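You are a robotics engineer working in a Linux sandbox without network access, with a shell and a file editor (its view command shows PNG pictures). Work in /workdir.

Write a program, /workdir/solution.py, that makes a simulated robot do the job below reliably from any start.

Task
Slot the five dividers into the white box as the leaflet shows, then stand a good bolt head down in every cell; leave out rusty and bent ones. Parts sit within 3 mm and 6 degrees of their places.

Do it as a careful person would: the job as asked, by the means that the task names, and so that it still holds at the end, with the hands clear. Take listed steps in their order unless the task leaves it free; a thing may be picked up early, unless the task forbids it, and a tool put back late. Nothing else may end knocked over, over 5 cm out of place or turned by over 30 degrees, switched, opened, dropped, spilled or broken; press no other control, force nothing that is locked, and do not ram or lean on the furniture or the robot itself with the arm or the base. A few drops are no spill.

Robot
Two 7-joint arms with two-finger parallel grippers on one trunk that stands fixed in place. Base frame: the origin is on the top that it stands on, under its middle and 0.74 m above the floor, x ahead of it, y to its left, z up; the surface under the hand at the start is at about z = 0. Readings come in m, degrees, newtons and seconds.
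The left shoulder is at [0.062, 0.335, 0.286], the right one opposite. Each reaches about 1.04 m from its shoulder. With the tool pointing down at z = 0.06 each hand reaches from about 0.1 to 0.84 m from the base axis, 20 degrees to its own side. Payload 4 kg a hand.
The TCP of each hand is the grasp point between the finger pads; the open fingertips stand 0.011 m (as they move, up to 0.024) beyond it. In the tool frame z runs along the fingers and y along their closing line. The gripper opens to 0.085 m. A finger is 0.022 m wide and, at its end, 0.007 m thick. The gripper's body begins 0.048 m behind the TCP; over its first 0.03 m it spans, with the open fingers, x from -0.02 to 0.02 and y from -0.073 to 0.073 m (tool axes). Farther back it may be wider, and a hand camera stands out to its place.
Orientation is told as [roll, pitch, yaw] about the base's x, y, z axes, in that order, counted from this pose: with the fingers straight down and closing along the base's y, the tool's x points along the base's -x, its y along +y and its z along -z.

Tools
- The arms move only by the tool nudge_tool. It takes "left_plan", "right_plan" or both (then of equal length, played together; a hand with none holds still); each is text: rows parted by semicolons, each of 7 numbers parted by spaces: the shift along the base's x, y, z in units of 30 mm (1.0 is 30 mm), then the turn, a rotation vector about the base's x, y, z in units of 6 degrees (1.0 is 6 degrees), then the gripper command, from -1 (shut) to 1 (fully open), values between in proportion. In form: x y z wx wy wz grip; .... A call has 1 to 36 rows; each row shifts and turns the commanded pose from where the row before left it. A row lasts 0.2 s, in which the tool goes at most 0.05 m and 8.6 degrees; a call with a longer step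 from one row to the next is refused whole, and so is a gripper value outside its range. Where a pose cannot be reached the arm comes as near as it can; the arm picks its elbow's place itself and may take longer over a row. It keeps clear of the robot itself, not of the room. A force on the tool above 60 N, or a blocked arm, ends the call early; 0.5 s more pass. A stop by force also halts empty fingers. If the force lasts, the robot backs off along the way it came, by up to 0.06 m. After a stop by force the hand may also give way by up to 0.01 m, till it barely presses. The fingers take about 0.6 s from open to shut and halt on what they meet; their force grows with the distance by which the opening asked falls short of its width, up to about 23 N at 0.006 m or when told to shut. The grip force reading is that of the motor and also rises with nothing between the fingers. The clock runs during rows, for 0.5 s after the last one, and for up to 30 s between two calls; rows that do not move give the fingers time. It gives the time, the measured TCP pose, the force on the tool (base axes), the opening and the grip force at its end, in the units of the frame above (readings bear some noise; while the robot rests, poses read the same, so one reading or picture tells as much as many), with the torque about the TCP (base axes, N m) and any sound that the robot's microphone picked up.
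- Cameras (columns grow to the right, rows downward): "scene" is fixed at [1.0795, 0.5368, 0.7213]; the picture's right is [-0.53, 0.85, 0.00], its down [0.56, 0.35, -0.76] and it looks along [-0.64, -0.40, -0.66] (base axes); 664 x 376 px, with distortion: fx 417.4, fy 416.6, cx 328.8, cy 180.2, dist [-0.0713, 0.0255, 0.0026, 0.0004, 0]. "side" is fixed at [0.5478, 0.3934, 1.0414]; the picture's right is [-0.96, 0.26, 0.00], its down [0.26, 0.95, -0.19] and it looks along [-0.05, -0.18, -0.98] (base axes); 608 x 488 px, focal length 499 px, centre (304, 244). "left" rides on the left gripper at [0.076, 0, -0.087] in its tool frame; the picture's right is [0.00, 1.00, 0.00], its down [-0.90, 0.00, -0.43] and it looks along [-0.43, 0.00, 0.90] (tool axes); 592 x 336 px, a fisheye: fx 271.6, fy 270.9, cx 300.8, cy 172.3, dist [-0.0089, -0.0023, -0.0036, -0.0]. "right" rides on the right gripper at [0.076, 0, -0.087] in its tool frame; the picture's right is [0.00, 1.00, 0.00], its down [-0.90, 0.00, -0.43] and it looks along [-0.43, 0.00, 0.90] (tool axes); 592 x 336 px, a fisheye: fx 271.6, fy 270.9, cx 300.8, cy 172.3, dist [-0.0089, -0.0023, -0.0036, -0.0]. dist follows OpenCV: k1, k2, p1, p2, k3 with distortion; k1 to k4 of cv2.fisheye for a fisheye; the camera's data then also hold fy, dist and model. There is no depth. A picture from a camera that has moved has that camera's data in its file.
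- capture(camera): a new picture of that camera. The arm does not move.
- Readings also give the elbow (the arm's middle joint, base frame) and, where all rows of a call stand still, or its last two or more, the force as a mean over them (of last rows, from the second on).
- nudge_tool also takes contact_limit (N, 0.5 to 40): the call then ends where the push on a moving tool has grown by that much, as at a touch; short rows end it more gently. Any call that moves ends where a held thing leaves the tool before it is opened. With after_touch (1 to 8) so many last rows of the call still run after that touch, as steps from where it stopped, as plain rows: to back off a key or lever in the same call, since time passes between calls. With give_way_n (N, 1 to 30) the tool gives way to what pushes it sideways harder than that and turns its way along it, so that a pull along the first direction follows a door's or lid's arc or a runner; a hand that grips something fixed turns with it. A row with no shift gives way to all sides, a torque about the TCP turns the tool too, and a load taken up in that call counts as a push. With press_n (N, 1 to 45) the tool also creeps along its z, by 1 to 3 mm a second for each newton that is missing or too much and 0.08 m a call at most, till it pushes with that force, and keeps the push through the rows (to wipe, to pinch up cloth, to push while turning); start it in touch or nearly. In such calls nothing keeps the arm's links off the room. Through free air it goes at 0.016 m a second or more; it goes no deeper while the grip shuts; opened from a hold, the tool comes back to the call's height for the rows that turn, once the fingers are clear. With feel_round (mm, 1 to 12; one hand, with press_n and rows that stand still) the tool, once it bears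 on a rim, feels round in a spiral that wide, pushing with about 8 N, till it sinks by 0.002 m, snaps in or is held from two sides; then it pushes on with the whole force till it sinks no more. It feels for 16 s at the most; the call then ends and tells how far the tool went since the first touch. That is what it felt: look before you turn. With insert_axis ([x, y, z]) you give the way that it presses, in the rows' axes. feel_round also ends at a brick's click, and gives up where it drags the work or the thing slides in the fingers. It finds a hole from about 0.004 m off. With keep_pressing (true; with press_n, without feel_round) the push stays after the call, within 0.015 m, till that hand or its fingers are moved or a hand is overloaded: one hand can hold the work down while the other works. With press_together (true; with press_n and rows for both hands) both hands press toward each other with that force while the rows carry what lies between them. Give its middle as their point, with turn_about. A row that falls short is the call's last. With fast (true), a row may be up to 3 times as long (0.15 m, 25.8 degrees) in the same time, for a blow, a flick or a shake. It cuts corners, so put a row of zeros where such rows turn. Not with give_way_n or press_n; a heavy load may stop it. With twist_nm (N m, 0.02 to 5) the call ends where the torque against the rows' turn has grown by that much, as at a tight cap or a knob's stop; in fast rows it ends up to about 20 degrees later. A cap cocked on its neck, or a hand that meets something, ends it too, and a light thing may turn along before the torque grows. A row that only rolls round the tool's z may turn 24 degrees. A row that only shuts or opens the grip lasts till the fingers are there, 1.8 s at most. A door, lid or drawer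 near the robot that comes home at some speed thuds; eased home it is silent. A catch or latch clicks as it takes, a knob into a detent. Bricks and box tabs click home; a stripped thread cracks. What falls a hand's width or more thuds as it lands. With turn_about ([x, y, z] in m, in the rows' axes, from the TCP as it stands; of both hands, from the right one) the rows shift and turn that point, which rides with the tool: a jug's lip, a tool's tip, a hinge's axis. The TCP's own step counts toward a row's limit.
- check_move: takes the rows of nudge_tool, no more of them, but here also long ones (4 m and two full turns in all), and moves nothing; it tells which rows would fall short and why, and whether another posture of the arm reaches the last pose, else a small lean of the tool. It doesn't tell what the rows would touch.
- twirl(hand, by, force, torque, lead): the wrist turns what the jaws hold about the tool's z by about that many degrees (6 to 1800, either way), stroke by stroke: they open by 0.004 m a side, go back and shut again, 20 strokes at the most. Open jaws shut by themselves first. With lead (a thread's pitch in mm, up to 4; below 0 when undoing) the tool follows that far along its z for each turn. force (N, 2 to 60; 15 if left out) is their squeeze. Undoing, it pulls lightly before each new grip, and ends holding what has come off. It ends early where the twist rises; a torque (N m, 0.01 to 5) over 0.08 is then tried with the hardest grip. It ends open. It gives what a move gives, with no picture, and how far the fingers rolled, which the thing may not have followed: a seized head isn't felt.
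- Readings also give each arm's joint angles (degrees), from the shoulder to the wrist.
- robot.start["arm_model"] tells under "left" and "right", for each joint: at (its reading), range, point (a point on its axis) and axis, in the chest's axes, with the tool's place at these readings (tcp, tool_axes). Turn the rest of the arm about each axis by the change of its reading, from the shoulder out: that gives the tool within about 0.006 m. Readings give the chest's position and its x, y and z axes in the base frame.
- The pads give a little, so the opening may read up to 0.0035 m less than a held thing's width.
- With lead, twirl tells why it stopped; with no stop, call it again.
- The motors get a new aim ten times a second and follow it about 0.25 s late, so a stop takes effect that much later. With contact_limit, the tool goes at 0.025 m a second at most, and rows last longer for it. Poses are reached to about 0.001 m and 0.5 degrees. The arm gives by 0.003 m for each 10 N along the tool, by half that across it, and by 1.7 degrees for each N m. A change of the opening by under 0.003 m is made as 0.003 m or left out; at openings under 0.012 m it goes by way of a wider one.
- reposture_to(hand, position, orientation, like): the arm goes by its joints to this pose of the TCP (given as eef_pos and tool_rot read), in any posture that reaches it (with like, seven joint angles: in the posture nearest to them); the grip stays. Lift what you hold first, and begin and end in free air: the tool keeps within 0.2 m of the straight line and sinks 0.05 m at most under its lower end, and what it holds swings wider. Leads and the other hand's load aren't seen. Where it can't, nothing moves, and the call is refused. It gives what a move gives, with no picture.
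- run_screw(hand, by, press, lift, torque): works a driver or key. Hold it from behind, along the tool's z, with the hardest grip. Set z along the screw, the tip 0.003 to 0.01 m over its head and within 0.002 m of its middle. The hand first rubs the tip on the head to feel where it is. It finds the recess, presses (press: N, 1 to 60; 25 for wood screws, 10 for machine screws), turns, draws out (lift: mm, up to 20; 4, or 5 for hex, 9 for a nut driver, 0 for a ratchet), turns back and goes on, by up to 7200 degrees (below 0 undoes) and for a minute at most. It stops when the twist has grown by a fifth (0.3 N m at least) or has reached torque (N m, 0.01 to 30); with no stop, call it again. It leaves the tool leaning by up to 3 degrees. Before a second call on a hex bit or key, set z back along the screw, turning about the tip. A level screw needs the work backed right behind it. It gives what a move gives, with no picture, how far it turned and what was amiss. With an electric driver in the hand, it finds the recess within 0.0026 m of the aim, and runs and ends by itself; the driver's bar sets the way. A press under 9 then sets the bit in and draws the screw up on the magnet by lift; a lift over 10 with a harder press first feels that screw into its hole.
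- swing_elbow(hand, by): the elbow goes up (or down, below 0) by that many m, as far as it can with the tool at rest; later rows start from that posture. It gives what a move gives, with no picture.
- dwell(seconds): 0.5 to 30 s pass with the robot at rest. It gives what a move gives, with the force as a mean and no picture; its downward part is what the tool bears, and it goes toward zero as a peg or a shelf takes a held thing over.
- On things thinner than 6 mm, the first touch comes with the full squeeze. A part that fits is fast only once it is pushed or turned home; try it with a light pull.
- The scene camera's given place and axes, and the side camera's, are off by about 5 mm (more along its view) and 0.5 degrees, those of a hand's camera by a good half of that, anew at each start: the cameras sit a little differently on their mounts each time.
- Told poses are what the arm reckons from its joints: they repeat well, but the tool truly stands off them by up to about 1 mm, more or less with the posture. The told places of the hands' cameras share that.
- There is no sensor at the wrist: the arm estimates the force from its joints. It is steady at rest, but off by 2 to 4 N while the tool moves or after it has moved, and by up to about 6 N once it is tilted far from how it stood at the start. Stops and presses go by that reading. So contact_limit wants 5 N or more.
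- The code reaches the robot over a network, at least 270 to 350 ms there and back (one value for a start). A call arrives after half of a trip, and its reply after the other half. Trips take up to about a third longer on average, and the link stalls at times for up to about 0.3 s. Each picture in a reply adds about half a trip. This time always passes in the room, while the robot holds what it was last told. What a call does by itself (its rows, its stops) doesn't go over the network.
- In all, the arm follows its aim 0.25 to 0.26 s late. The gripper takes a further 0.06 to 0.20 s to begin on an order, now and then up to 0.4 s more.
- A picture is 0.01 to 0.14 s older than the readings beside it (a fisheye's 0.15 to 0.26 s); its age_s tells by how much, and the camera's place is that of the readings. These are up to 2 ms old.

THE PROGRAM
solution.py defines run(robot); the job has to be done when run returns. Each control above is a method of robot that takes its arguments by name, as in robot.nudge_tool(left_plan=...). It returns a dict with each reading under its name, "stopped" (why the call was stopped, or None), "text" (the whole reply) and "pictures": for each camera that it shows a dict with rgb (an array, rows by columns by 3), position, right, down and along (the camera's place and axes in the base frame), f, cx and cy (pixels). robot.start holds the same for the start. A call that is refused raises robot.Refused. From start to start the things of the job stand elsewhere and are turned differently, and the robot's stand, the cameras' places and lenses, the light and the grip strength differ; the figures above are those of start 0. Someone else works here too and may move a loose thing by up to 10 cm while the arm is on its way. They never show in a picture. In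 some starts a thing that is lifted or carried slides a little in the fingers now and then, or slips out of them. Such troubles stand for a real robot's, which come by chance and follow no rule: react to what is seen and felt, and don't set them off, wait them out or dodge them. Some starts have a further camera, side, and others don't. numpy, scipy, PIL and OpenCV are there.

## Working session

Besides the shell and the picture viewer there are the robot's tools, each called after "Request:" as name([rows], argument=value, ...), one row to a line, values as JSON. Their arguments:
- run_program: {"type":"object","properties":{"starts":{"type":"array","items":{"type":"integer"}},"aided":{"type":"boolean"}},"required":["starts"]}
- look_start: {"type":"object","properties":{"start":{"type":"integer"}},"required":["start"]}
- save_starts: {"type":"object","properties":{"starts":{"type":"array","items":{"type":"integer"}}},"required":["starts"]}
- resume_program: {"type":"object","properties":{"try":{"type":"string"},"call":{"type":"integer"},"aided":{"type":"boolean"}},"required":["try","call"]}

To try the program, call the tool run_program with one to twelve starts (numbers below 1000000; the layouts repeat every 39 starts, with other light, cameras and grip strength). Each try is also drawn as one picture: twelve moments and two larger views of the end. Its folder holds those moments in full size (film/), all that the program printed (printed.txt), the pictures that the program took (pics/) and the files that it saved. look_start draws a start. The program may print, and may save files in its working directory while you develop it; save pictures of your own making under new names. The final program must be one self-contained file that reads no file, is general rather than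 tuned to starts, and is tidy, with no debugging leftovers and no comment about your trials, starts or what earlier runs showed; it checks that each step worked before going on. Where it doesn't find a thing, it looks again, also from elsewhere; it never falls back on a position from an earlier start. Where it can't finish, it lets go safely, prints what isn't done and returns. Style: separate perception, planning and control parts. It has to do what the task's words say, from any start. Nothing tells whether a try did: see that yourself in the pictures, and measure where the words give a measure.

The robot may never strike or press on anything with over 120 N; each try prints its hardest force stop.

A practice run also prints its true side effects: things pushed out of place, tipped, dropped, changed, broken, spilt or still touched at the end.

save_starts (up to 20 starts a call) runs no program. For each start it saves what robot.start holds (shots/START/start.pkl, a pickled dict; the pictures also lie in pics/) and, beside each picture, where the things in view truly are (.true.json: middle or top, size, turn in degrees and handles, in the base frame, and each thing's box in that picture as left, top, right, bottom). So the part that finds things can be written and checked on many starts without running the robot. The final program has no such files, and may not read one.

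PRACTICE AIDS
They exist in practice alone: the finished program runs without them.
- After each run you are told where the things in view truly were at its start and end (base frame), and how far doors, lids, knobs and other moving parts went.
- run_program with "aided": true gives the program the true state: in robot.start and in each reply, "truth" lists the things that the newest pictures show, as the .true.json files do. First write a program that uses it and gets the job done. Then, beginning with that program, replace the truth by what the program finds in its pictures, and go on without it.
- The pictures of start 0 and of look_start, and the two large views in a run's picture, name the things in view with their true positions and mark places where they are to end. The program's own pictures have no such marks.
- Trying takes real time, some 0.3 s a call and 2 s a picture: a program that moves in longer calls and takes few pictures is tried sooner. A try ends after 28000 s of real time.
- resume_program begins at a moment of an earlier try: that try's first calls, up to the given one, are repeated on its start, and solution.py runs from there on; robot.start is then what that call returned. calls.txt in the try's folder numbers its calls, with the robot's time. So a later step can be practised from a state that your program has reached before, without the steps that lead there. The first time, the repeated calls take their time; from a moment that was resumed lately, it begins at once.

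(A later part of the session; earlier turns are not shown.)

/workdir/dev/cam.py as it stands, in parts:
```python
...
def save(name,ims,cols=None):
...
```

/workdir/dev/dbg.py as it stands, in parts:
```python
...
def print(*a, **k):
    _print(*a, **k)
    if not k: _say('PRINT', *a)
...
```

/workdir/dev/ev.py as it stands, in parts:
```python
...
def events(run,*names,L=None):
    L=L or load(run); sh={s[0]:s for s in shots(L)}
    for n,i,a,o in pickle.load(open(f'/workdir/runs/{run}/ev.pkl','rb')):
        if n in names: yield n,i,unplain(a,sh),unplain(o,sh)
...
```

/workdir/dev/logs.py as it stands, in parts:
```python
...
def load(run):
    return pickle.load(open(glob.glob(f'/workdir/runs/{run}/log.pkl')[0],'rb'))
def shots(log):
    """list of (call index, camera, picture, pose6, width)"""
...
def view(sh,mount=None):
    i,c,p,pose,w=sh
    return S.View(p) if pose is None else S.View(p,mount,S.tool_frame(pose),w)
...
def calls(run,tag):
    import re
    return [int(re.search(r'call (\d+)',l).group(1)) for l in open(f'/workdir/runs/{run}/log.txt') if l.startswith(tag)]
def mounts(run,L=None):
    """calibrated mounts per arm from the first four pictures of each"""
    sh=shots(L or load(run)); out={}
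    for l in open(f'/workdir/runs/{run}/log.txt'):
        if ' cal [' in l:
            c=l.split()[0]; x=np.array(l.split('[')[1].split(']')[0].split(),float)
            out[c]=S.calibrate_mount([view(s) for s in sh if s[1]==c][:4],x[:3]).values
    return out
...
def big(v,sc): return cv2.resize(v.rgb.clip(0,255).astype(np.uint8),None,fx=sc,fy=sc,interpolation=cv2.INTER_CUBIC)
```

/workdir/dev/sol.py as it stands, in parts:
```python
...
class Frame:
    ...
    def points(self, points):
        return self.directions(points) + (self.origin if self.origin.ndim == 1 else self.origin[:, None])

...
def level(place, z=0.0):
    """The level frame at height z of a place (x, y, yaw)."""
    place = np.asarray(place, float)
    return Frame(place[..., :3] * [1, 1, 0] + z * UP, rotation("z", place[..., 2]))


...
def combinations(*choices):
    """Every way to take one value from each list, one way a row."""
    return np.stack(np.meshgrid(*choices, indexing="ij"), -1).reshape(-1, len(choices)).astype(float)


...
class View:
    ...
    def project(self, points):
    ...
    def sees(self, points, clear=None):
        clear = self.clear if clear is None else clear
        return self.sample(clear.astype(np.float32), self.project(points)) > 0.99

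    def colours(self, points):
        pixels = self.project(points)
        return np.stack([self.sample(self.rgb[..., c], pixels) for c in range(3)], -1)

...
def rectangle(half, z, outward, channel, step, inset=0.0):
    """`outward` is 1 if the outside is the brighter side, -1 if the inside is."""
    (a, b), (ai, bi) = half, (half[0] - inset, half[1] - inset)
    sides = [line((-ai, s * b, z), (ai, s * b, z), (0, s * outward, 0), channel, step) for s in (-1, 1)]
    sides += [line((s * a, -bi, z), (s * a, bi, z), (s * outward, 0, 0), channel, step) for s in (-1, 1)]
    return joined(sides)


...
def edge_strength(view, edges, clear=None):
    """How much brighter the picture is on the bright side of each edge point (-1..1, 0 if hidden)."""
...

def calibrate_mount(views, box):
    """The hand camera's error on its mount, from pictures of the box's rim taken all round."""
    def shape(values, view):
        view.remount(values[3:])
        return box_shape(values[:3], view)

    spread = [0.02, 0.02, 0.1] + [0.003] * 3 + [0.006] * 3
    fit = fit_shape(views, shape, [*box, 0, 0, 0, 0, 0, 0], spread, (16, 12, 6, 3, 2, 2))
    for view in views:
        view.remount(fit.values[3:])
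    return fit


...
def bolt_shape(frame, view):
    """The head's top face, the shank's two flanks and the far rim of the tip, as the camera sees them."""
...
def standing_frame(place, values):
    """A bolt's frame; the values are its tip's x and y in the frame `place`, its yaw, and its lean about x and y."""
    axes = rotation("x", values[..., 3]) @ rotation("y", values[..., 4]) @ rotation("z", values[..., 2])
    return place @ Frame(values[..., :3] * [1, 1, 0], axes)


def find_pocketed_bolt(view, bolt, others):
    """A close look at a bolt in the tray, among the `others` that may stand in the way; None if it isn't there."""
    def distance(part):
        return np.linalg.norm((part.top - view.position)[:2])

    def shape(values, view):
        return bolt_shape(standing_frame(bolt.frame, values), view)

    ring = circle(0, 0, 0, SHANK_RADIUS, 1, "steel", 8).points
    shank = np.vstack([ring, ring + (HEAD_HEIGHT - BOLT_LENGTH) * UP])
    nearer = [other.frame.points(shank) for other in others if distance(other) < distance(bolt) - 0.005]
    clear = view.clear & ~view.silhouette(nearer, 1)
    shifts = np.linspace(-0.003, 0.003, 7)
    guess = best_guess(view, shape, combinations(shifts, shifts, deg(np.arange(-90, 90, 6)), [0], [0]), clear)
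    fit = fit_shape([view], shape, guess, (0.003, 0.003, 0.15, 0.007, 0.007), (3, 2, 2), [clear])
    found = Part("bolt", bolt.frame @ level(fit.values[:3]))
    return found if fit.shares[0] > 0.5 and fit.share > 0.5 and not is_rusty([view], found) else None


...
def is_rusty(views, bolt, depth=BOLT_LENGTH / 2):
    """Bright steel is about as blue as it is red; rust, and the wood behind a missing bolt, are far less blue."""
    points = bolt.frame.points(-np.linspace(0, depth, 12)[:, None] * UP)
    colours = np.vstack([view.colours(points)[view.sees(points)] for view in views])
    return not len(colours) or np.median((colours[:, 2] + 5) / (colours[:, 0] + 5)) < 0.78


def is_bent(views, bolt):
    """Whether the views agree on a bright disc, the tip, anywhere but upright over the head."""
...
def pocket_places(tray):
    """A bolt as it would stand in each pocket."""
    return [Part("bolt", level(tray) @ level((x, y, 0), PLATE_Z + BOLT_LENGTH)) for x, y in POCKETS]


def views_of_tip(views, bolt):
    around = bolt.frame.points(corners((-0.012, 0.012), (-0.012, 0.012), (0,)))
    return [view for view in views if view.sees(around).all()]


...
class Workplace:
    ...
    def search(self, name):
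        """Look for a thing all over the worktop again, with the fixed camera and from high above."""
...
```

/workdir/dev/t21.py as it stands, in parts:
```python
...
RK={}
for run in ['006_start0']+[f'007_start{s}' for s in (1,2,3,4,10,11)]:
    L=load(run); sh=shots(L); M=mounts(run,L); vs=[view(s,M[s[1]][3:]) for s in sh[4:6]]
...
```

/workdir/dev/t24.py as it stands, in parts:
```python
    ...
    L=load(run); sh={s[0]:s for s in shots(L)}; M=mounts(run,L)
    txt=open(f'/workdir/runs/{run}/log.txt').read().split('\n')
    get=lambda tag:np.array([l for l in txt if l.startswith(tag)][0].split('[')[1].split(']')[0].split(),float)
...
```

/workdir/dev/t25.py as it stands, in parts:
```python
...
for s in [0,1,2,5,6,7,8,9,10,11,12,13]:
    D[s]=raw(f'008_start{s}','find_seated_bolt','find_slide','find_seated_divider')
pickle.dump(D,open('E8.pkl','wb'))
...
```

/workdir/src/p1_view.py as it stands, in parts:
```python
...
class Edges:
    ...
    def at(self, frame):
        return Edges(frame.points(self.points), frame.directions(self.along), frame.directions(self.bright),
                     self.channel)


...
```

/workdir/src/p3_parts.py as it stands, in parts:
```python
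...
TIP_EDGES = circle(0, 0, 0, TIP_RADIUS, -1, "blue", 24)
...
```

```bash
cd /workdir/dev; grep -c "left the tool" ../runs/008*/log.txt | tr '\n' ' ' | sed 's|../runs/008_||g; s|/log.txt||g'; echo; grep -h find_seated_divider ../runs/008*/log.txt | sed 's/.*divider//' | tr -d '[]' | awk '$1!="None"{printf "%.1f/%.1f ",$3,$5} $1=="None"{printf "None "}'; echo
cat > t28.py <<'E'
from ev import *
import re
T={}
for s in [0,1,2,5,6,7,8,10,11,12,13]:
    run=f'008_start{s}'; L=load(run); sh={x[0]:x for x in shots(L)}
    txt=open(f'/workdir/runs/{run}/log.txt').read()
    m=re.search(r'\[(\d+)\]   accept tray True \[([^\]]*)\].*\n\[(\d+)\]   survey tray',txt); i,j=int(m[1]),int(m[3]); tray=np.array(m[2].split(','),float)
    mount=[a[0][2] for n,_,a,o in pickle.load(open(f'/workdir/runs/{run}/ev.pkl','rb')) if n=='find_pocketed_bolt'][0]
    T[s]=([sh[k] for k in sorted(sh) if i-2<=k<=j],mount,tray)
pickle.dump(T,open('T8.pkl','wb'))
ims=[]
for s,(ss,m,tray) in T.items():
    vs=[view(x,m) for x in ss]; P=S.pocket_places(tray)
    c=''.join('r' if S.is_rusty(S.views_of_tip(vs,b),b) else 'b' if S.is_bent(S.views_of_tip(vs,b),b) else 'g' for b in P)
    print(s,len(vs),''.join(str(len(S.views_of_tip(vs,b))) for b in P),c)
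    if s in(0,8):
        for v in vs[:2]:
            im=big(v,2)
            for b,k in zip(P,c): q=(v.project(b.top)*2).astype(int); cv2.putText(im,k,tuple(q.tolist()),0,0.7,(0,200,0) if k=='g' else (255,0,0),2)
            ims.append(im[:600,280:900])
save('a.png',ims,2)
E
python t28.py
```

```text
start0:0 start1:0 start10:0 start11:0 start12:2 start13:0 start2:6 start5:4 start6:0 start7:0 start8:0 start9:0 
-0.1/0.3 -0.9/0.1 -1.6/-0.5 -0.5/-0.3 -0.3/0.0 0.2/-0.2 -0.2/0.4 0.0/-1.6 -0.5/-0.5 -0.7/-0.5 -0.7/-0.6 -0.2/-0.2 -0.4/-0.3 -0.5/-0.0 0.3/0.5 -1.0/0.5 1.1/-0.1 0.7/-0.1 -0.4/0.7 0.9/0.0 0.5/0.6 0.1/0.6 -0.0/0.9 -0.8/0.4 -1.4/0.1 0.9/0.3 -0.0/0.4 -0.9/1.3 0.0/0.3 -0.1/0.6 0.5/1.2 0.3/-0.5 0.2/0.2 -0.7/-0.2 -1.0/0.0 0.5/0.2 -1.2/-0.1 0.3/0.1 -0.7/0.6 -0.8/1.3 0.1/0.5 1.1/0.5 -1.0/-0.7 -0.9/-1.7 -0.7/-1.0 -0.2/0.4 -0.2/0.3 -1.7/-0.0 -0.3/0.7 -0.2/0.1 -1.1/-0.3 -0.9/-0.4 0.5/-0.1 1.1/-0.3 -0.4/-0.5 0.8/-0.4 0.4/-0.5 None 
0 2 222222222222222 ggggbgrggggrggb
1 2 222222222222222 gggrggggrgbgggg
2 6 453564556555453 ggggbgrggggrggg
5 2 222222222222222 ggggbgbggggbggg
6 6 543564556554453 ggggbgrggggrggg
7 2 222222222222222 gggrggggrgbgggg
8 2 222222222222222 ggggbgrggggrggb
10 2 222222222222222 gggrggggrgbgggg
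11 2 222222222222222 gggrggggrgbgggg
12 4 443344334332332 ggggbgrggggrggb
13 2 222222222222222 ggggbgrggggrggg
```

View /workdir/view/a.png

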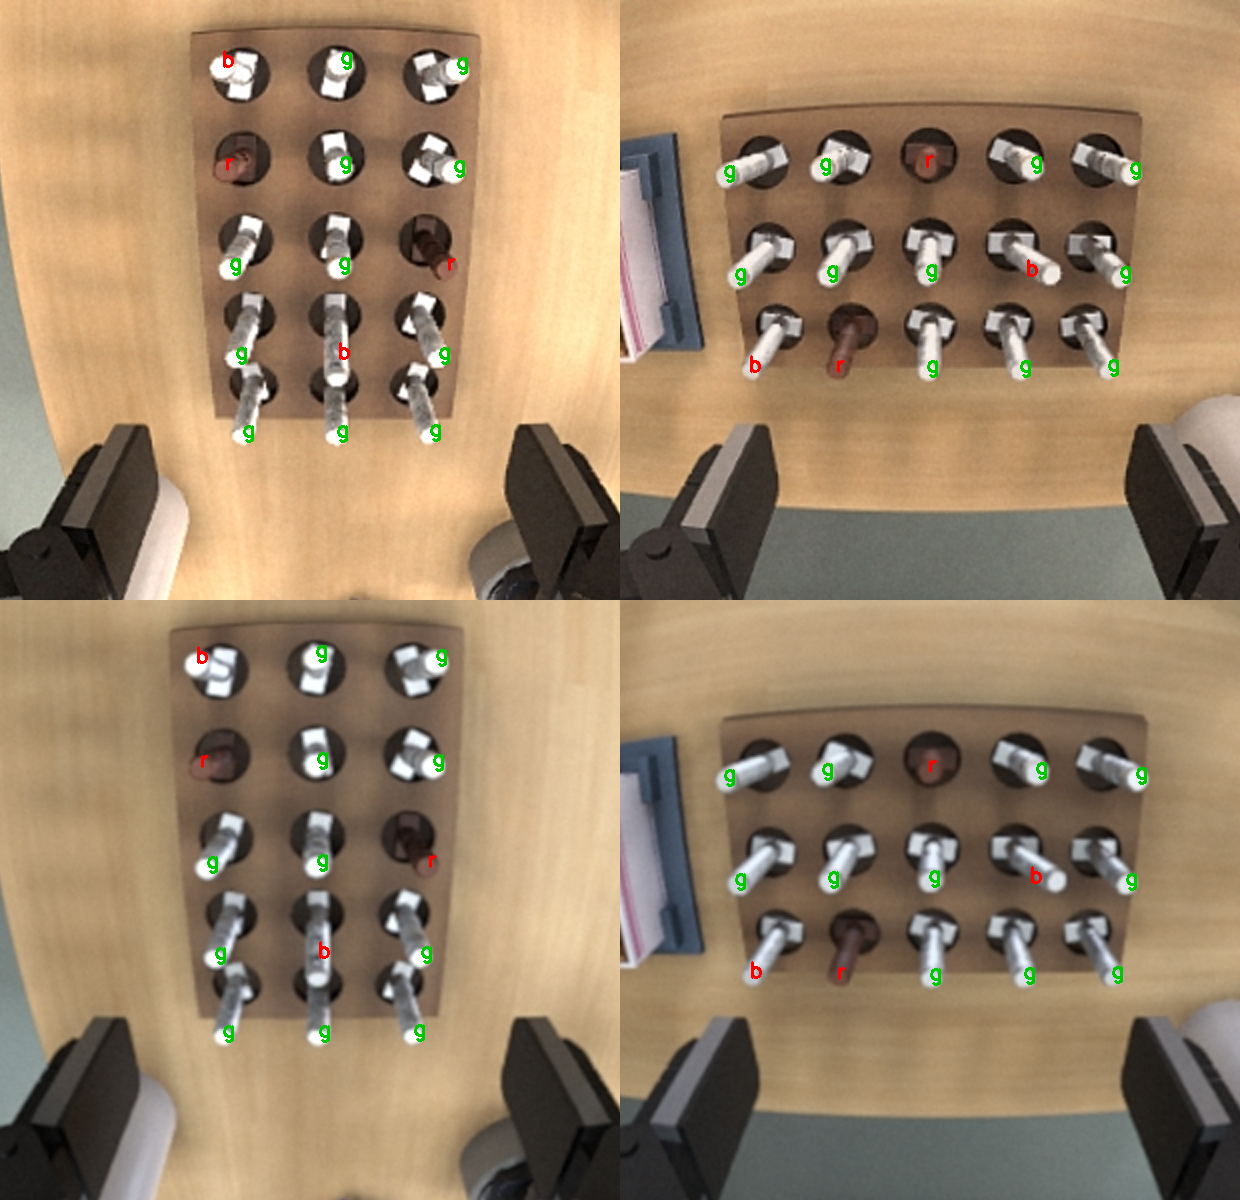

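```bash
cd /workdir/dev; cat > t29.py <<'E'
from ev import *
import re
T={}
RIM=S.rectangle(np.add(S.RIM_INNER,S.RIM_OUTER)/2,S.RIM_Z,1,'blue',0.004,0.004)
def white(vs,box):
    p=RIM.at(S.level(box)).points
    return np.median(np.vstack([v.colours(p)[v.sees(p)] for v in vs]),0)
for s in [0,1,2,5,6,7,8,10,11,12,13]:
    run=f'008_start{s}'; L=load(run); sh={x[0]:x for x in shots(L)}
    txt=open(f'/workdir/runs/{run}/log.txt').read()
    m=re.search(r'\[(\d+)\]   accept tray True \[([^\]]*)\].*\n\[(\d+)\]   survey tray',txt); i,j=int(m[1]),int(m[3]); tray=np.array(m[2].split(','),float)
    for n,c,a,o in pickle.load(open(f'/workdir/runs/{run}/ev.pkl','rb')):
        if n=='calibrate_mount' and sh[c][1]==sh[i][1]:
            mount=o[1][3:]; w=white([view(sh[x[1]],mount) for x in a[0]],o[1][:3])
    T[run]=([sh[k] for k in sorted(sh) if i-2<=k<=j],mount,tray,w); print(run,w,end='; ')
for s in [1,2,3,4,10,11]:
    run=f'007_start{s}'; L=load(run); sh={x[0]:x for x in shots(L)}; M=mounts(run,L); ids=sorted(sh)
    txt=open(f'/workdir/runs/{run}/log.txt').read().split('\n'); tray=np.array([l for l in txt if l.startswith('tray')][0].split('[')[1].split(']')[0].split(),float)
    k=ids.index(calls(run,' seen')[5]); ss=[sh[i] for i in ids[k-2:k]]; c=ss[0][1]
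    w=white([view(x,M[c][3:]) for x in list(x for x in sh.values() if x[1]==c)[:4]],M[c][:3]); print(run,w,end='; ')
    T[run]=(ss,M[c][3:],tray,w)
pickle.dump(T,open('T8.pkl','wb'))
E
python t29.py; cat > t30.py <<'E'
from ev import *
T=pickle.load(open('T8.pkl','rb'))
def bal(sh,m,w):
    p=dict(sh[2]); p['rgb']=p['rgb']*(220/w); return view((sh[0],sh[1],p,*sh[3:]),m)
for run,(ss,m,tray,w) in T.items():
    vs=[bal(x,m,w) for x in ss]; P=S.pocket_places(tray); F=[]
    for b in P:
        seen=S.views_of_tip(vs,b); sh=np.linspace(-0.003,0.003,7); G=S.combinations(sh,sh,[0],[0],[0]); fr=S.standing_frame(b.frame,G)
        sc=np.array([[S.edge_strength(v,e).mean(-1) for e,u in S.bolt_shape(fr,v)[1:]] for v in seen]) # view, group, guess
        k=sc.sum((0,1)).argmax(); f=S.standing_frame(b.frame,G[k])
        col=np.array([np.median(v.colours(f.points(0.6*S.TIP_EDGES.points)),0) for v in seen])
        F.append([sc[:,0,k].min(),sc[:,1,k].min(),sc[:,:,k].mean(),col[:,2].min()/220,(col[:,2]/col[:,0]).min()])
    F=np.array(F); lab='ggggbgrggggrggg'; 
    if F[3,3]<F[11,3] and F[8,3]<F[6,3]: lab=lab[::-1]
    lab=np.array(list(lab)); np.set_printoptions(precision=2)
    print(run[2:],'good min',F[lab=='g'].min(0),'bent',F[lab=='b'][0],'rust max',F[lab=='r'].max(0))
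E
python t30.py
```

```text
008_start0 [250.5 233.3 228.7]; 008_start1 [216.8 205.4 208.6]; 008_start2 [219.4 210.2 226.4]; 008_start5 [199.1 228.4 252.6]; 008_start6 [209.4 203.  210.3]; 008_start7 [210.3 202.2 208.1]; 008_start8 [194.7 191.2 200.1]; 008_start10 [218.4 214.3 219.1]; 008_start11 [251.3 240.9 249.4]; 008_start12 [235.6 228.9 237.3]; 008_start13 [218.9 202.8 205.6]; 007_start1 [220.6 208.3 210.8]; 007_start2 [218.9 209.8 226.3]; 007_start3 [187.1 185.9 199.1]; 007_start4 [208.2 207.3 221.3]; 007_start10 [234.4 232.6 243.8]; 007_start11 [244.4 242.9 249.6]; 8_start0 good min [0.67 0.92 0.86 0.85 0.98] bent [-0.22 -0.    0.25  0.27  0.65] rust max [0.18 0.06 0.1  0.34 0.6 ]
8_start1 good min [0.43 0.88 0.8  0.77 0.91] bent [ 0.08 -0.15  0.33  0.48  0.66] rust max [-0.02  0.02  0.01  0.29  0.62]
8_start2 good min [0.19 0.66 0.79 0.82 0.94] bent [-0.24 -0.26  0.31  0.33  0.65] rust max [-0.02 -0.14  0.01  0.28  0.58]
8_start5 good min [0.29 0.83 0.75 1.   0.89] bent [0.23 0.16 0.39 0.6  1.08] rust max [-0.    0.03  0.06  0.38  0.64]
8_start6 good min [0.24 0.81 0.8  0.79 0.93] bent [-0.32 -0.21  0.28  0.32  0.63] rust max [-0.01 -0.1   0.05  0.28  0.57]
8_start7 good min [0.23 0.86 0.77 0.93 0.97] bent [ 0.22 -0.04  0.42  0.47  0.7 ] rust max [0.03 0.   0.02 0.3  0.61]
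8_start8 good min [0.58 0.92 0.84 0.92 0.96] bent [0.24 0.04 0.39 0.42 0.84] rust max [ 0.06 -0.05  0.09  0.32  0.59]
8_start10 good min [0.4  0.59 0.76 0.9  0.95] bent [0.2  0.32 0.6  0.69 0.92] rust max [-0.07 -0.06  0.02  0.36  0.62]
8_start11 good min [0.36 0.52 0.78 0.99 0.97] bent [-0.04 -0.15  0.32  0.46  0.67] rust max [ 0.   -0.    0.01  0.32  0.63]
8_start12 good min [0.06 0.25 0.77 0.78 0.98] bent [-0.12 -0.09  0.21  0.32  0.65] rust max [ 0.04 -0.02  0.06  0.3   0.58]
8_start13 good min [0.57 0.92 0.85 0.92 0.95] bent [0.1  0.12 0.34 0.49 0.93] rust max [0.01 0.04 0.09 0.32 0.56]
7_start1 good min [0.43 0.83 0.77 0.75 0.94] bent [ 0.11 -0.1   0.25  0.45  0.66] rust max [ 0.07 -0.03  0.02  0.27  0.62]
7_start2 good min [0.53 0.88 0.78 0.83 0.96] bent [ 0.55 -0.03  0.26  0.48  1.01] rust max [ 0.09 -0.    0.05  0.26  0.57]
7_start3 good min [0.51 0.94 0.79 0.9  0.95] bent [ 0.75 -0.09  0.33  0.6   0.99] rust max [ 0.15 -0.01  0.07  0.34  0.6 ]
7_start4 good min [0.53 0.87 0.79 0.94 0.94] bent [0.72 0.18 0.45 0.58 0.99] rust max [-0.05  0.22  0.08  0.37  0.62]
7_start10 good min [0.59 0.8  0.79 0.81 0.95] bent [0.67 0.69 0.68 0.94 1.05] rust max [0.1  0.   0.02 0.35 0.64]
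7_start11 good min [0.29 0.87 0.74 0.87 0.96] bent [0.23 0.34 0.55 0.68 1.03] rust max [0.06 0.02 0.05 0.33 0.61]
```

```bash
cd /workdir; ls; ls src dev; wc -l src/*; cat dev/build.sh; cat src/p0*
```

```text
dev
pics
runs
shots
solution.py
src
start0
view
dev:
D.pkl
E8.pkl
F.pkl
H.pkl
RK.pkl
T.pkl
T8.pkl
build.sh
cam.py
corr0.npy
dbg.py
ev.py
logs.py
m.py
mk7.py
mk8.py
montage.py
sol.py
sol_old1.py
src_old1
src_old2
t1.py
t10.py
t11.py
t12.py
t13.py
t14.py
t15.py
t16.py
t17.py
t18.py
t19.py
t2.py
t20.py
t21.py
t22.py
t23.py
t24.py
t25.py
t26.py
t27.py
t28.py
t29.py
t3.py
t30.py
t4.py
t5.py
t6.py
t7.py
t8.py
t9.py
truth.py
x_first.py
x_survey.py

src:
p0_head.py
p1_view.py
p2_fit.py
p3_parts.py
p4_plan.py
p5_arm.py
p6_job.py
  143 src/p0_head.py
  222 src/p1_view.py
  149 src/p2_fit.py
  258 src/p3_parts.py
  128 src/p4_plan.py
  121 src/p5_arm.py
  275 src/p6_job.py
 1296 total
#!/bin/bash
cd /workdir/src; cat p[0-9]*.py > ../dev/sol.py
"""Slot five dividers into a box, then stand a good bolt head down in each of its twelve cells.

Lengths are in metres and angles in radians. The file has four parts: the parts' shapes,
perception, planning and control.
"""
from dataclasses import dataclass, replace

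import cv2
import numpy as np
from scipy.ndimage import gaussian_filter1d, map_coordinates, maximum_filter
from scipy.spatial.transform import Rotation

deg = np.radians
UP = np.array([0.0, 0.0, 1.0])

# ======================================================================================
# Shapes of the parts and of the hand
# ======================================================================================

RIM_Z = 0.063
RIM_INNER = (0.0675, 0.051)
RIM_OUTER = (0.0705, 0.054)
FLOOR_Z = 0.014
CELL_PITCH = 0.033
CELL_HALF = 0.015

PLATE_Z = 0.012
RACK_HALF = (0.080, 0.095)
RACK_Z = 0.010
RACK_PITCH = 0.036
TRAY_HALF = (0.118, 0.078)
TRAY_Z = 0.023
POCKET_RADIUS = 0.015
POCKETS = [(0.046 * i, 0.050 * j) for i in range(-2, 3) for j in range(-1, 2)]

DIVIDER_LENGTH = {"long": 0.134, "short": 0.101}
DIVIDER_HEIGHT = 0.048
DIVIDER_THICKNESS = 0.003
CHAMFER = (0.0025, 0.0045)
SLOT_MOUTH = 0.0043

BOLT_LENGTH = 0.068
SHANK_RADIUS = 0.006
TIP_RADIUS = 0.005
HEAD_HALF = (0.013, 0.006)
HEAD_HEIGHT = 0.008

HEIGHT = {"long": DIVIDER_HEIGHT, "short": DIVIDER_HEIGHT, "bolt": BOLT_LENGTH}
THICKNESS = {"long": DIVIDER_THICKNESS, "short": DIVIDER_THICKNESS, "bolt": 2 * SHANK_RADIUS}

FULL_OPENING = 0.085
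FINGER_REACH = 0.024
GRIP_DEPTH = 0.015
PINCH_AT = np.array([0.0, 0.0, FINGER_REACH - GRIP_DEPTH / 2])
CAMERA_AT = np.array([0.0763, 0.0, -0.086])
TOOL_DOWN = np.diag([-1.0, 1.0, -1.0])


def rotation(axis, angle):
    """The matrix of a turn about "x", "y" or "z"; a stack of them for an array of angles."""
    angle = np.asarray(angle, float)
    return Rotation.from_euler(axis, angle.reshape(-1, 1)).as_matrix().reshape(*angle.shape, 3, 3)


def wrap(angle, period=2 * np.pi):
    return (angle + period / 2) % period - period / 2


@dataclass
class Frame:
    """A position and three axes, or a stack of such."""
    origin: np.ndarray
    axes: np.ndarray

    @property
    def yaw(self):
        return np.arctan2(self.axes[1, 0], self.axes[0, 0])

    def directions(self, vectors):
        return np.asarray(vectors, float) @ np.swapaxes(self.axes, -1, -2)

    def points(self, points):
        return self.directions(points) + (self.origin if self.origin.ndim == 1 else self.origin[:, None])

    def inverse(self):
        return Frame(-np.einsum("...ij,...i->...j", self.axes, self.origin), np.swapaxes(self.axes, -1, -2))

    def __matmul__(self, other):
        return Frame(self.origin + np.einsum("...ij,...j->...i", self.axes, other.origin), self.axes @ other.axes)


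def level(place, z=0.0):
    """The level frame at height z of a place (x, y, yaw)."""
    place = np.asarray(place, float)
    return Frame(place[..., :3] * [1, 1, 0] + z * UP, rotation("z", place[..., 2]))


def tool_frame(pose):
    """The tool's frame at a pose (x, y, z, roll, pitch, yaw)."""
    return Frame(pose[:3], Rotation.from_euler("xyz", pose[3:]).as_matrix() @ TOOL_DOWN)


@dataclass(eq=False)
class Part:
    """A divider or a bolt. Its frame sits in the middle of its top, z up, x along the divider or the bolt's head."""
    kind: str
    frame: Frame

    @property
    def top(self):
        return self.frame.origin


@dataclass(frozen=True)
class Seat:
    """Where a part belongs, in the box's frame."""
    kind: str
    x: float
    y: float
    yaw: float = 0.0

    def goal(self, box):
        return Part(self.kind, level(box) @ level((self.x, self.y, self.yaw), FLOOR_Z + HEIGHT[self.kind]))

    def __str__(self):
        name = "bolt" if self.kind == "bolt" else self.kind + " divider"
        return f"{name} at ({1000 * self.x:+.0f}, {1000 * self.y:+.0f}) mm from the box's middle"


DIVIDER_SEATS = ([Seat("long", 0.0, j * CELL_PITCH) for j in (-0.5, 0.5)]
                 + [Seat("short", i * CELL_PITCH, 0.0, np.pi / 2) for i in (0, -1, 1)])
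BOLT_SEATS = [Seat("bolt", i * CELL_PITCH, j * CELL_PITCH) for i in (-1.5, -0.5, 0.5, 1.5) for j in (-1, 0, 1)]


def corners(x, y, z):
    return np.array([[a, b, c] for a in x for b in y for c in z], float)


def combinations(*choices):
    """Every way to take one value from each list, one way a row."""
    return np.stack(np.meshgrid(*choices, indexing="ij"), -1).reshape(-1, len(choices)).astype(float)
```

```bash
cd /workdir; cat src/p1* src/p2*
```

```text
# ======================================================================================
# Perception: pictures
# ======================================================================================

class View:
    """One picture and its camera. `mount` is the camera's error in its own axes (shift, turn);
    `tool` and `opening` tell of the hand that the camera rides on, if it does."""

    def __init__(self, picture, mount=None, tool=None, opening=FULL_OPENING):
        self.rgb = picture["rgb"].astype(np.float32)
        self.focal = np.array([picture["f"], picture.get("fy", picture["f"])])
        self.centre = np.array([picture["cx"], picture["cy"]])
        self.fisheye = picture.get("model") == "fisheye"
        self.dist = np.array(picture.get("dist", np.zeros(5)), float)
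        self.told_position = np.array(picture["position"], float) if tool is None else tool.points(CAMERA_AT)
        u, _, vt = np.linalg.svd(np.array([picture[k] for k in ("right", "down", "along")], float).T)
        self.told_axes = u @ vt
        self.tool, self.opening = tool, opening
        self.remount(np.zeros(6) if mount is None else mount)
        red, green, blue = np.moveaxis(self.rgb, 2, 0)
        self.channels = {
            "blue": blue,
            "log blue": 100 * np.log(blue + 20),
            "log warm": 100 * np.log((red + green) / 2 + 20),
            "steel": blue - 0.55 * red,
        }
        self.clear = self._clear_pixels()

    def remount(self, mount):
        self.position = self.told_position + self.told_axes @ mount[:3]
        self.axes = self.told_axes @ Rotation.from_rotvec(mount[3:]).as_matrix()

    def project(self, points):
        q = (np.asarray(points, float) - self.position) @ self.axes
        x, y, z, k = q[..., 0], q[..., 1], q[..., 2], self.dist
        if self.fisheye:
            r = np.hypot(x, y) + 1e-12
            t = np.minimum(np.arctan2(r, z), 1.5)
            gain = t * np.polyval([k[3], k[2], k[1], k[0], 1.0], t * t) / r
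            u, v = x * gain, y * gain
        else:
            x, y = (np.clip(a / np.maximum(z, 1e-6), -1.5, 1.5) for a in (x, y))
            r2 = x * x + y * y
            gain = np.polyval([k[4], k[1], k[0], 1.0], r2)
            u = x * gain + 2 * k[2] * x * y + k[3] * (r2 + 2 * x * x)
            v = y * gain + 2 * k[3] * x * y + k[2] * (r2 + 2 * y * y)
        return np.stack([u, v], -1) * self.focal + self.centre

    def silhouette(self, bodies, margin=0):
        """Mask of the pixels that convex bodies, each given by its corners, cover."""
        mask = np.zeros(self.rgb.shape[:2], np.uint8)
        for body in bodies:
            hull = cv2.convexHull(np.round(self.project(body) * 16).astype(np.int32))
            cv2.fillConvexPoly(mask, hull, 1, shift=4)
        if margin:
            mask = cv2.dilate(mask, cv2.getStructuringElement(cv2.MORPH_ELLIPSE, (2 * margin + 1,) * 2))
        return mask > 0

    def _clear_pixels(self):
        """Pixels that show the room: neither the black round a fisheye's disc nor the own fingers."""
        rows, cols = self.rgb.shape[:2]
        clear = np.zeros((rows, cols), bool)
        clear[2:-2, 2:-2] = True
        if self.fisheye:
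            v, u = np.mgrid[:rows, :cols]
            clear &= np.hypot(u - self.centre[0], v - self.centre[1]) < 0.485 * cols
        if self.tool is not None:
            clear &= ~self.silhouette([self.tool.points(body) for body in hand_bodies(self.opening)], 3)
        return clear

    def sample(self, image, pixels):
        return map_coordinates(image, [pixels[..., 1], pixels[..., 0]], order=1, cval=0.0, output=float)

    def sees(self, points, clear=None):
        clear = self.clear if clear is None else clear
        return self.sample(clear.astype(np.float32), self.project(points)) > 0.99

    def colours(self, points):
        pixels = self.project(points)
        return np.stack([self.sample(self.rgb[..., c], pixels) for c in range(3)], -1)

    def from_above(self, image, grid, z):
        """The image as it would look from straight above if all of it lay at height z."""
        pixels = self.project(np.dstack([grid, np.full(grid.shape[:2], z)])).astype(np.float32)
        return cv2.remap(image.astype(np.float32), pixels[..., 0], pixels[..., 1], cv2.INTER_LINEAR)


def fingertip_reach(opening):
    """How far the fingertips stand beyond the TCP; they swing back as they open."""
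    link = 0.0571
    return FINGER_REACH - link + np.sqrt(link ** 2 - (opening / 2 - 0.005) ** 2)


def hand_bodies(opening):
    """Convex pieces that cover the fingers and the palm, in the tool frame."""
    tip, gap = fingertip_reach(opening), opening / 2
    bodies = [corners((-0.02, 0.022), (-0.04, 0.04), (-0.07, -0.056))]
    for side in (-1, 1):
        end = corners((-0.011, 0.011), (side * gap, side * (gap + 0.008)), (tip,))
        root = corners((-0.011, 0.011), (side * gap, side * (gap + 0.016)), (tip - 0.038, tip - 0.02))
        knuckle = corners((-0.019, 0.019), (side * (gap + 0.002), side * (gap + 0.033)), (tip - 0.038,))
        palm = corners((-0.019, 0.019), (side * 0.004, side * 0.075), (-0.07,))
        bodies += [np.vstack([end, root]), np.vstack([knuckle, palm])]
    return bodies


# ======================================================================================
# Perception: finding outlines
# ======================================================================================

@dataclass
class Edges:
    """Points on a thing's edges: along which way each edge runs, and to which side it is brighter."""
    points: np.ndarray
    along: np.ndarray
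    bright: np.ndarray
    channel: str

    def at(self, frame):
        return Edges(frame.points(self.points), frame.directions(self.along), frame.directions(self.bright),
                     self.channel)


def joined(pieces):
    return Edges(*(np.vstack([getattr(p, name) for p in pieces]) for name in ("points", "along", "bright")),
                 pieces[0].channel)


def line(start, end, bright, channel, step):
    start, end = np.array(start, float), np.array(end, float)
    length = np.linalg.norm(end - start)
    count = max(1, round(length / step))
    share = (np.arange(count)[:, None] + 0.5) / count
    ones = np.ones((count, 1))
    return Edges(start + share * (end - start), ones * (end - start) / length, ones * bright, channel)


def rectangle(half, z, outward, channel, step, inset=0.0):
    """`outward` is 1 if the outside is the brighter side, -1 if the inside is."""
    (a, b), (ai, bi) = half, (half[0] - inset, half[1] - inset)
    sides = [line((-ai, s * b, z), (ai, s * b, z), (0, s * outward, 0), channel, step) for s in (-1, 1)]
    sides += [line((s * a, -bi, z), (s * a, bi, z), (s * outward, 0, 0), channel, step) for s in (-1, 1)]
    return joined(sides)


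def circle(x, y, z, radius, outward, channel, count):
    angle = 2 * np.pi * np.arange(count) / count
    radial = np.stack([np.cos(angle), np.sin(angle), 0 * angle], 1)
    return Edges([x, y, z] + radius * radial, np.cross(UP, radial), outward * radial, channel)


def ground_grid(centre, half, step):
    xs, ys = (c + np.arange(-round(h / step), round(h / step) + 1) * step for c, h in zip(centre, half))
    return np.dstack(np.meshgrid(xs, ys))


DIRECTIONS = 24
CROSS = cv2.getStructuringElement(cv2.MORPH_CROSS, (3, 3))


def edge_maps(view, grid, z, channel):
    """For each of DIRECTIONS ways, how clearly the plane at height z grows brighter that way (0..1)."""
    image = view.from_above(cv2.GaussianBlur(view.channels[channel], (0, 0), 0.6), grid, z)
    seen = cv2.erode(view.from_above(view.clear, grid, z), np.ones((3, 3))) > 0.99
    gx, gy = (cv2.Sobel(image, cv2.CV_32F, dx, 1 - dx) / 4 for dx in (1, 0))
    size = np.hypot(gx, gy) + 1e-3
    weight = seen * size ** 2 / (size ** 2 + 18 ** 2)
    maps = []
    for angle in 2 * np.pi * np.arange(DIRECTIONS) / DIRECTIONS:
        cosine = np.maximum((gx * np.cos(angle) + gy * np.sin(angle)) / size, 0)
        maps.append(cv2.dilate((weight * cosine ** 8).astype(np.float32), CROSS))
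    return maps


def match_outline(view, outline, centre, half, step, yaws):
    """How well a list of level Edges fits at each yaw and at each place of a grid (0..1)."""
    pad = int(max(np.linalg.norm(e.points[:, :2], axis=1).max() for e in outline) / step) + 2
    grid = ground_grid(centre, np.add(half, pad * step), step)
    rows, cols = grid.shape[0] - 2 * pad, grid.shape[1] - 2 * pad
    score = np.zeros((len(yaws), rows, cols), np.float32)
    for edges in outline:
        maps = edge_maps(view, grid, edges.points[0, 2], edges.channel)
        for layer, yaw in zip(score, yaws):
            turned = edges.at(level((0, 0, yaw)))
            ways = np.arctan2(turned.bright[:, 1], turned.bright[:, 0]) * DIRECTIONS / (2 * np.pi)
            total = np.zeros_like(layer)
            for (i, j), way in zip(np.round(turned.points[:, :2] / step).astype(int) + pad, ways):
                total += maps[round(way) % DIRECTIONS][j:j + rows, i:i + cols]
            layer += total / (len(ways) * len(outline))
    return score, grid[pad:-pad, pad:-pad]


def rough_outline(name):
    """A coarse outline of the box, the rack or the tray; all three look the same after half a turn."""
    if name == "box":
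        return [rectangle(np.subtract(RIM_INNER, 0.001), RIM_Z, 1, "log blue", 0.014, 0.004),
                rectangle(np.add(RIM_OUTER, 0.001), RIM_Z, -1, "log blue", 0.014, 0.004)]
    if name == "rack":
        top, reach = PLATE_Z + DIVIDER_HEIGHT, DIVIDER_LENGTH["short"] / 2
        sides = [line((-reach, y + s * 0.0025, top), (reach, y + s * 0.0025, top), (0, -s, 0), "log warm", 0.025)
                 for y in RACK_PITCH * np.arange(-2, 3) for s in (-1, 1)]
        return [rectangle(RACK_HALF, RACK_Z / 2, 1, "log warm", 0.016), joined(sides)]
    tips = [circle(x, y, PLATE_Z + BOLT_LENGTH, SHANK_RADIUS, -1, "log blue", 4) for x, y in POCKETS]
    return [rectangle(TRAY_HALF, TRAY_Z / 2, 1, "log warm", 0.016), joined(tips)]


def find_roughly(name, views, centre, half, step, taken=()):
    """The best place (x, y, yaw) for a thing, away from the `taken` places, and how well it fits there."""
    yaws = deg(np.arange(0, 180, 3))
    slack = 2 * round(0.007 / step) + 1
    votes, best = 0.0, 0.0
    for view in views:
        score, grid = match_outline(view, rough_outline(name), centre, half, step, yaws)
        loose = maximum_filter(score, (3, slack, slack), mode=("wrap", "nearest", "nearest"))
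        votes = votes + loose ** 4 + 0.3 * score ** 4
        best = np.maximum(best, loose)
    for other in taken:
        votes[:, np.linalg.norm(grid - other[:2], axis=2) < 0.145] = 0
    k, j, i = np.unravel_index(votes.argmax(), votes.shape)
    return np.array([*grid[j, i], yaws[k]]), float(best[k, j, i])


# ======================================================================================
# Perception: fitting shapes to a fraction of a pixel
# ======================================================================================

LEAST_STEP = {"blue": 10.0, "log blue": 7.0, "log warm": 5.0, "steel": 4.0}


def trace_edges(view, edges, usable, reach, clear=None):
    """Look across each expected edge point for the real edge, up to `reach` pixels away.
    Gives the pixels found, the directions looked in, and which points were in sight and found."""
    pixels = view.project(edges.points)
    along = view.project(edges.points + 1e-3 * edges.along) - pixels
    along /= np.linalg.norm(along, axis=1, keepdims=True) + 1e-12
    across = along[:, ::-1] * [-1, 1]
    brighter = view.project(edges.points + 1e-3 * edges.bright) - pixels
    across *= np.sign((brighter * across).sum(1, keepdims=True))
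    steps = np.arange(-reach - 1.5, reach + 1.51, 0.25)
    lines = pixels[:, None] + steps[None, :, None] * across[:, None]
    image = view.channels[edges.channel]
    profile = np.mean([view.sample(image, lines + k * along[:, None]) for k in (-1, 0, 1)], 0)
    slope = 4 * gaussian_filter1d(profile, 2.0, axis=1, order=1, mode="nearest")
    open_air = view.sample((view.clear if clear is None else clear).astype(np.float32), lines) > 0.99
    peak = (slope[:, 1:-1] >= slope[:, :-2]) & (slope[:, 1:-1] > slope[:, 2:]) & open_air[:, 1:-1]
    merit = peak * slope[:, 1:-1] * (np.abs(steps[1:-1]) <= reach) / (1 + (steps[1:-1] / reach) ** 2)
    rows, best = np.arange(len(pixels)), merit.argmax(1) + 1
    low, top, high = (slope[rows, best + k] for k in (-1, 0, 1))
    offset = steps[best] + 0.125 * np.clip((high - low) / (2 * top - low - high + 1e-9), -1, 1)
    in_sight = usable & open_air[:, np.abs(steps) <= 1.5].all(1)
    found = in_sight & (merit.max(1) > 0) & (top > LEAST_STEP[edges.channel])
    return pixels + offset[:, None] * across, across, in_sight, found


@dataclass
class Fit:
    values: np.ndarray
    shares: np.ndarray
    counts: np.ndarray

    @property
    def share(self):
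        """The share of the edge points in sight that lie on real edges."""
        return float(self.shares @ self.counts / max(self.counts.sum(), 1))

    @property
    def weakest(self):
        """The same for the weakest group of edges."""
        return float(min(self.shares[self.counts >= 8], default=0.0))


def fit_shape(views, shape, guess, spread, reaches, clears=None):
    """Adjust the values of `shape(values, view)`, a list of (Edges, usable), to the pictures.
    `spread` is how far each value may be off its guess; `reaches` narrow the search, in pixels."""
    guess, spread = np.array(guess, float), np.array(spread, float)
    clears = clears or [None] * len(views)
    values = guess.copy()

    def trace(reach):
        return [[trace_edges(view, edges, usable, reach, clear) for edges, usable in shape(values, view)]
                for view, clear in zip(views, clears)]

    def misses(trial, traces):
        return [[((view.project(edges.points) - pixels) * across).sum(1)
                 for (edges, _), (pixels, across, _, _) in zip(shape(trial, view), traced)]
                for view, traced in zip(views, traces)]

    for reach in reaches:
        traces = trace(reach)
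        found = np.concatenate([t[3] for traced in traces for t in traced])

        def flat(trial):
            return np.concatenate([m for per_view in misses(trial, traces) for m in per_view])[found]

        miss = flat(values)
        jacobian = np.stack([(flat(values + 0.01 * step) - miss) / 0.01 for step in np.diag(spread)], 1)
        shift, drift = np.zeros(len(values)), (values - guess) / spread
        for tolerance in np.geomspace(reach, max(0.4, reach / 8), 8):
            weight = 1 / (1 + ((miss + jacobian @ shift) / tolerance) ** 2) ** 2
            shift = -np.linalg.solve(jacobian.T @ (weight[:, None] * jacobian) + np.eye(len(values)),
                                     jacobian.T @ (weight * miss) + drift)
        values = values + shift * spread
    traces = trace(2.0)
    hits = np.sum([[(t[3] & (np.abs(m) < 1.0)).sum() for t, m in zip(traced, per_view)]
                   for traced, per_view in zip(traces, misses(values, traces))], 0)
    counts = np.sum([[t[2].sum() for t in traced] for traced in traces], 0)
    return Fit(values, hits / np.maximum(counts, 1), counts)


def edge_strength(view, edges, clear=None):
    """How much brighter the picture is on the bright side of each edge point (-1..1, 0 if hidden)."""
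    pixels = view.project(edges.points)
    across = view.project(edges.points + 1e-3 * edges.bright) - pixels
    across *= 1.3 / (np.linalg.norm(across, axis=-1, keepdims=True) + 1e-12)
    image = view.channels[edges.channel]
    step = view.sample(image, pixels + across) - view.sample(image, pixels - across)
    return np.tanh(step / (6 * LEAST_STEP[edges.channel])) * view.sees(edges.points, clear)


def best_guess(view, shape, guesses, clear=None, penalty=0.0):
    """Of many guesses, one a row, the one whose edges lie best on those of the picture."""
    merit = np.mean([(edge_strength(view, edges, clear) * usable).sum(-1) / np.maximum(usable.sum(-1), 1)
                     for edges, usable in shape(guesses, view)], 0)
    return guesses[np.argmax(merit - penalty)]


def everywhere(edges):
    return edges, np.ones(edges.points.shape[:-1], bool)


def facing(view, edges, outward=1):
    """How far the camera stands on the outer side of each edge point."""
    return outward * ((view.position - edges.points) * edges.bright).sum(1)


RIM_EDGES = (rectangle(RIM_INNER, RIM_Z, 1, "blue", 0.004, 0.004),
             rectangle(RIM_OUTER, RIM_Z, -1, "blue", 0.004, 0.004))


def box_shape(values, view):
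    """The white rim. Its outer edge counts only where the white wall below it is out of sight."""
    inner, outer = (edges.at(level(values)) for edges in RIM_EDGES)
    return [everywhere(inner), (outer, facing(view, outer, -1) < -0.003)]


def plate_shape(half, height, values, view):
    """A dark plate against the table: its foot on the near sides, its top on the far sides.
    The sides along x and those along y count apart."""
    sides = rectangle(half, 0.0, 1, "log warm", 0.006, 0.004)
    edges = sides.at(level(values))
    edges.points[:, 2] = height * (facing(view, edges) < 0)
    return [(edges, sides.along[:, axis] > 0.5) for axis in (0, 1)]


def fit_box(views, guess, reaches=(16, 10, 5, 2)):
    return fit_shape(views, box_shape, guess, (0.01, 0.01, 0.1), reaches)


def calibrate_mount(views, box):
    """The hand camera's error on its mount, from pictures of the box's rim taken all round."""
    def shape(values, view):
        view.remount(values[3:])
        return box_shape(values[:3], view)

    spread = [0.02, 0.02, 0.1] + [0.003] * 3 + [0.006] * 3
    fit = fit_shape(views, shape, [*box, 0, 0, 0, 0, 0, 0], spread, (16, 12, 6, 3, 2, 2))
    for view in views:
        view.remount(fit.values[3:])
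    return fit
```

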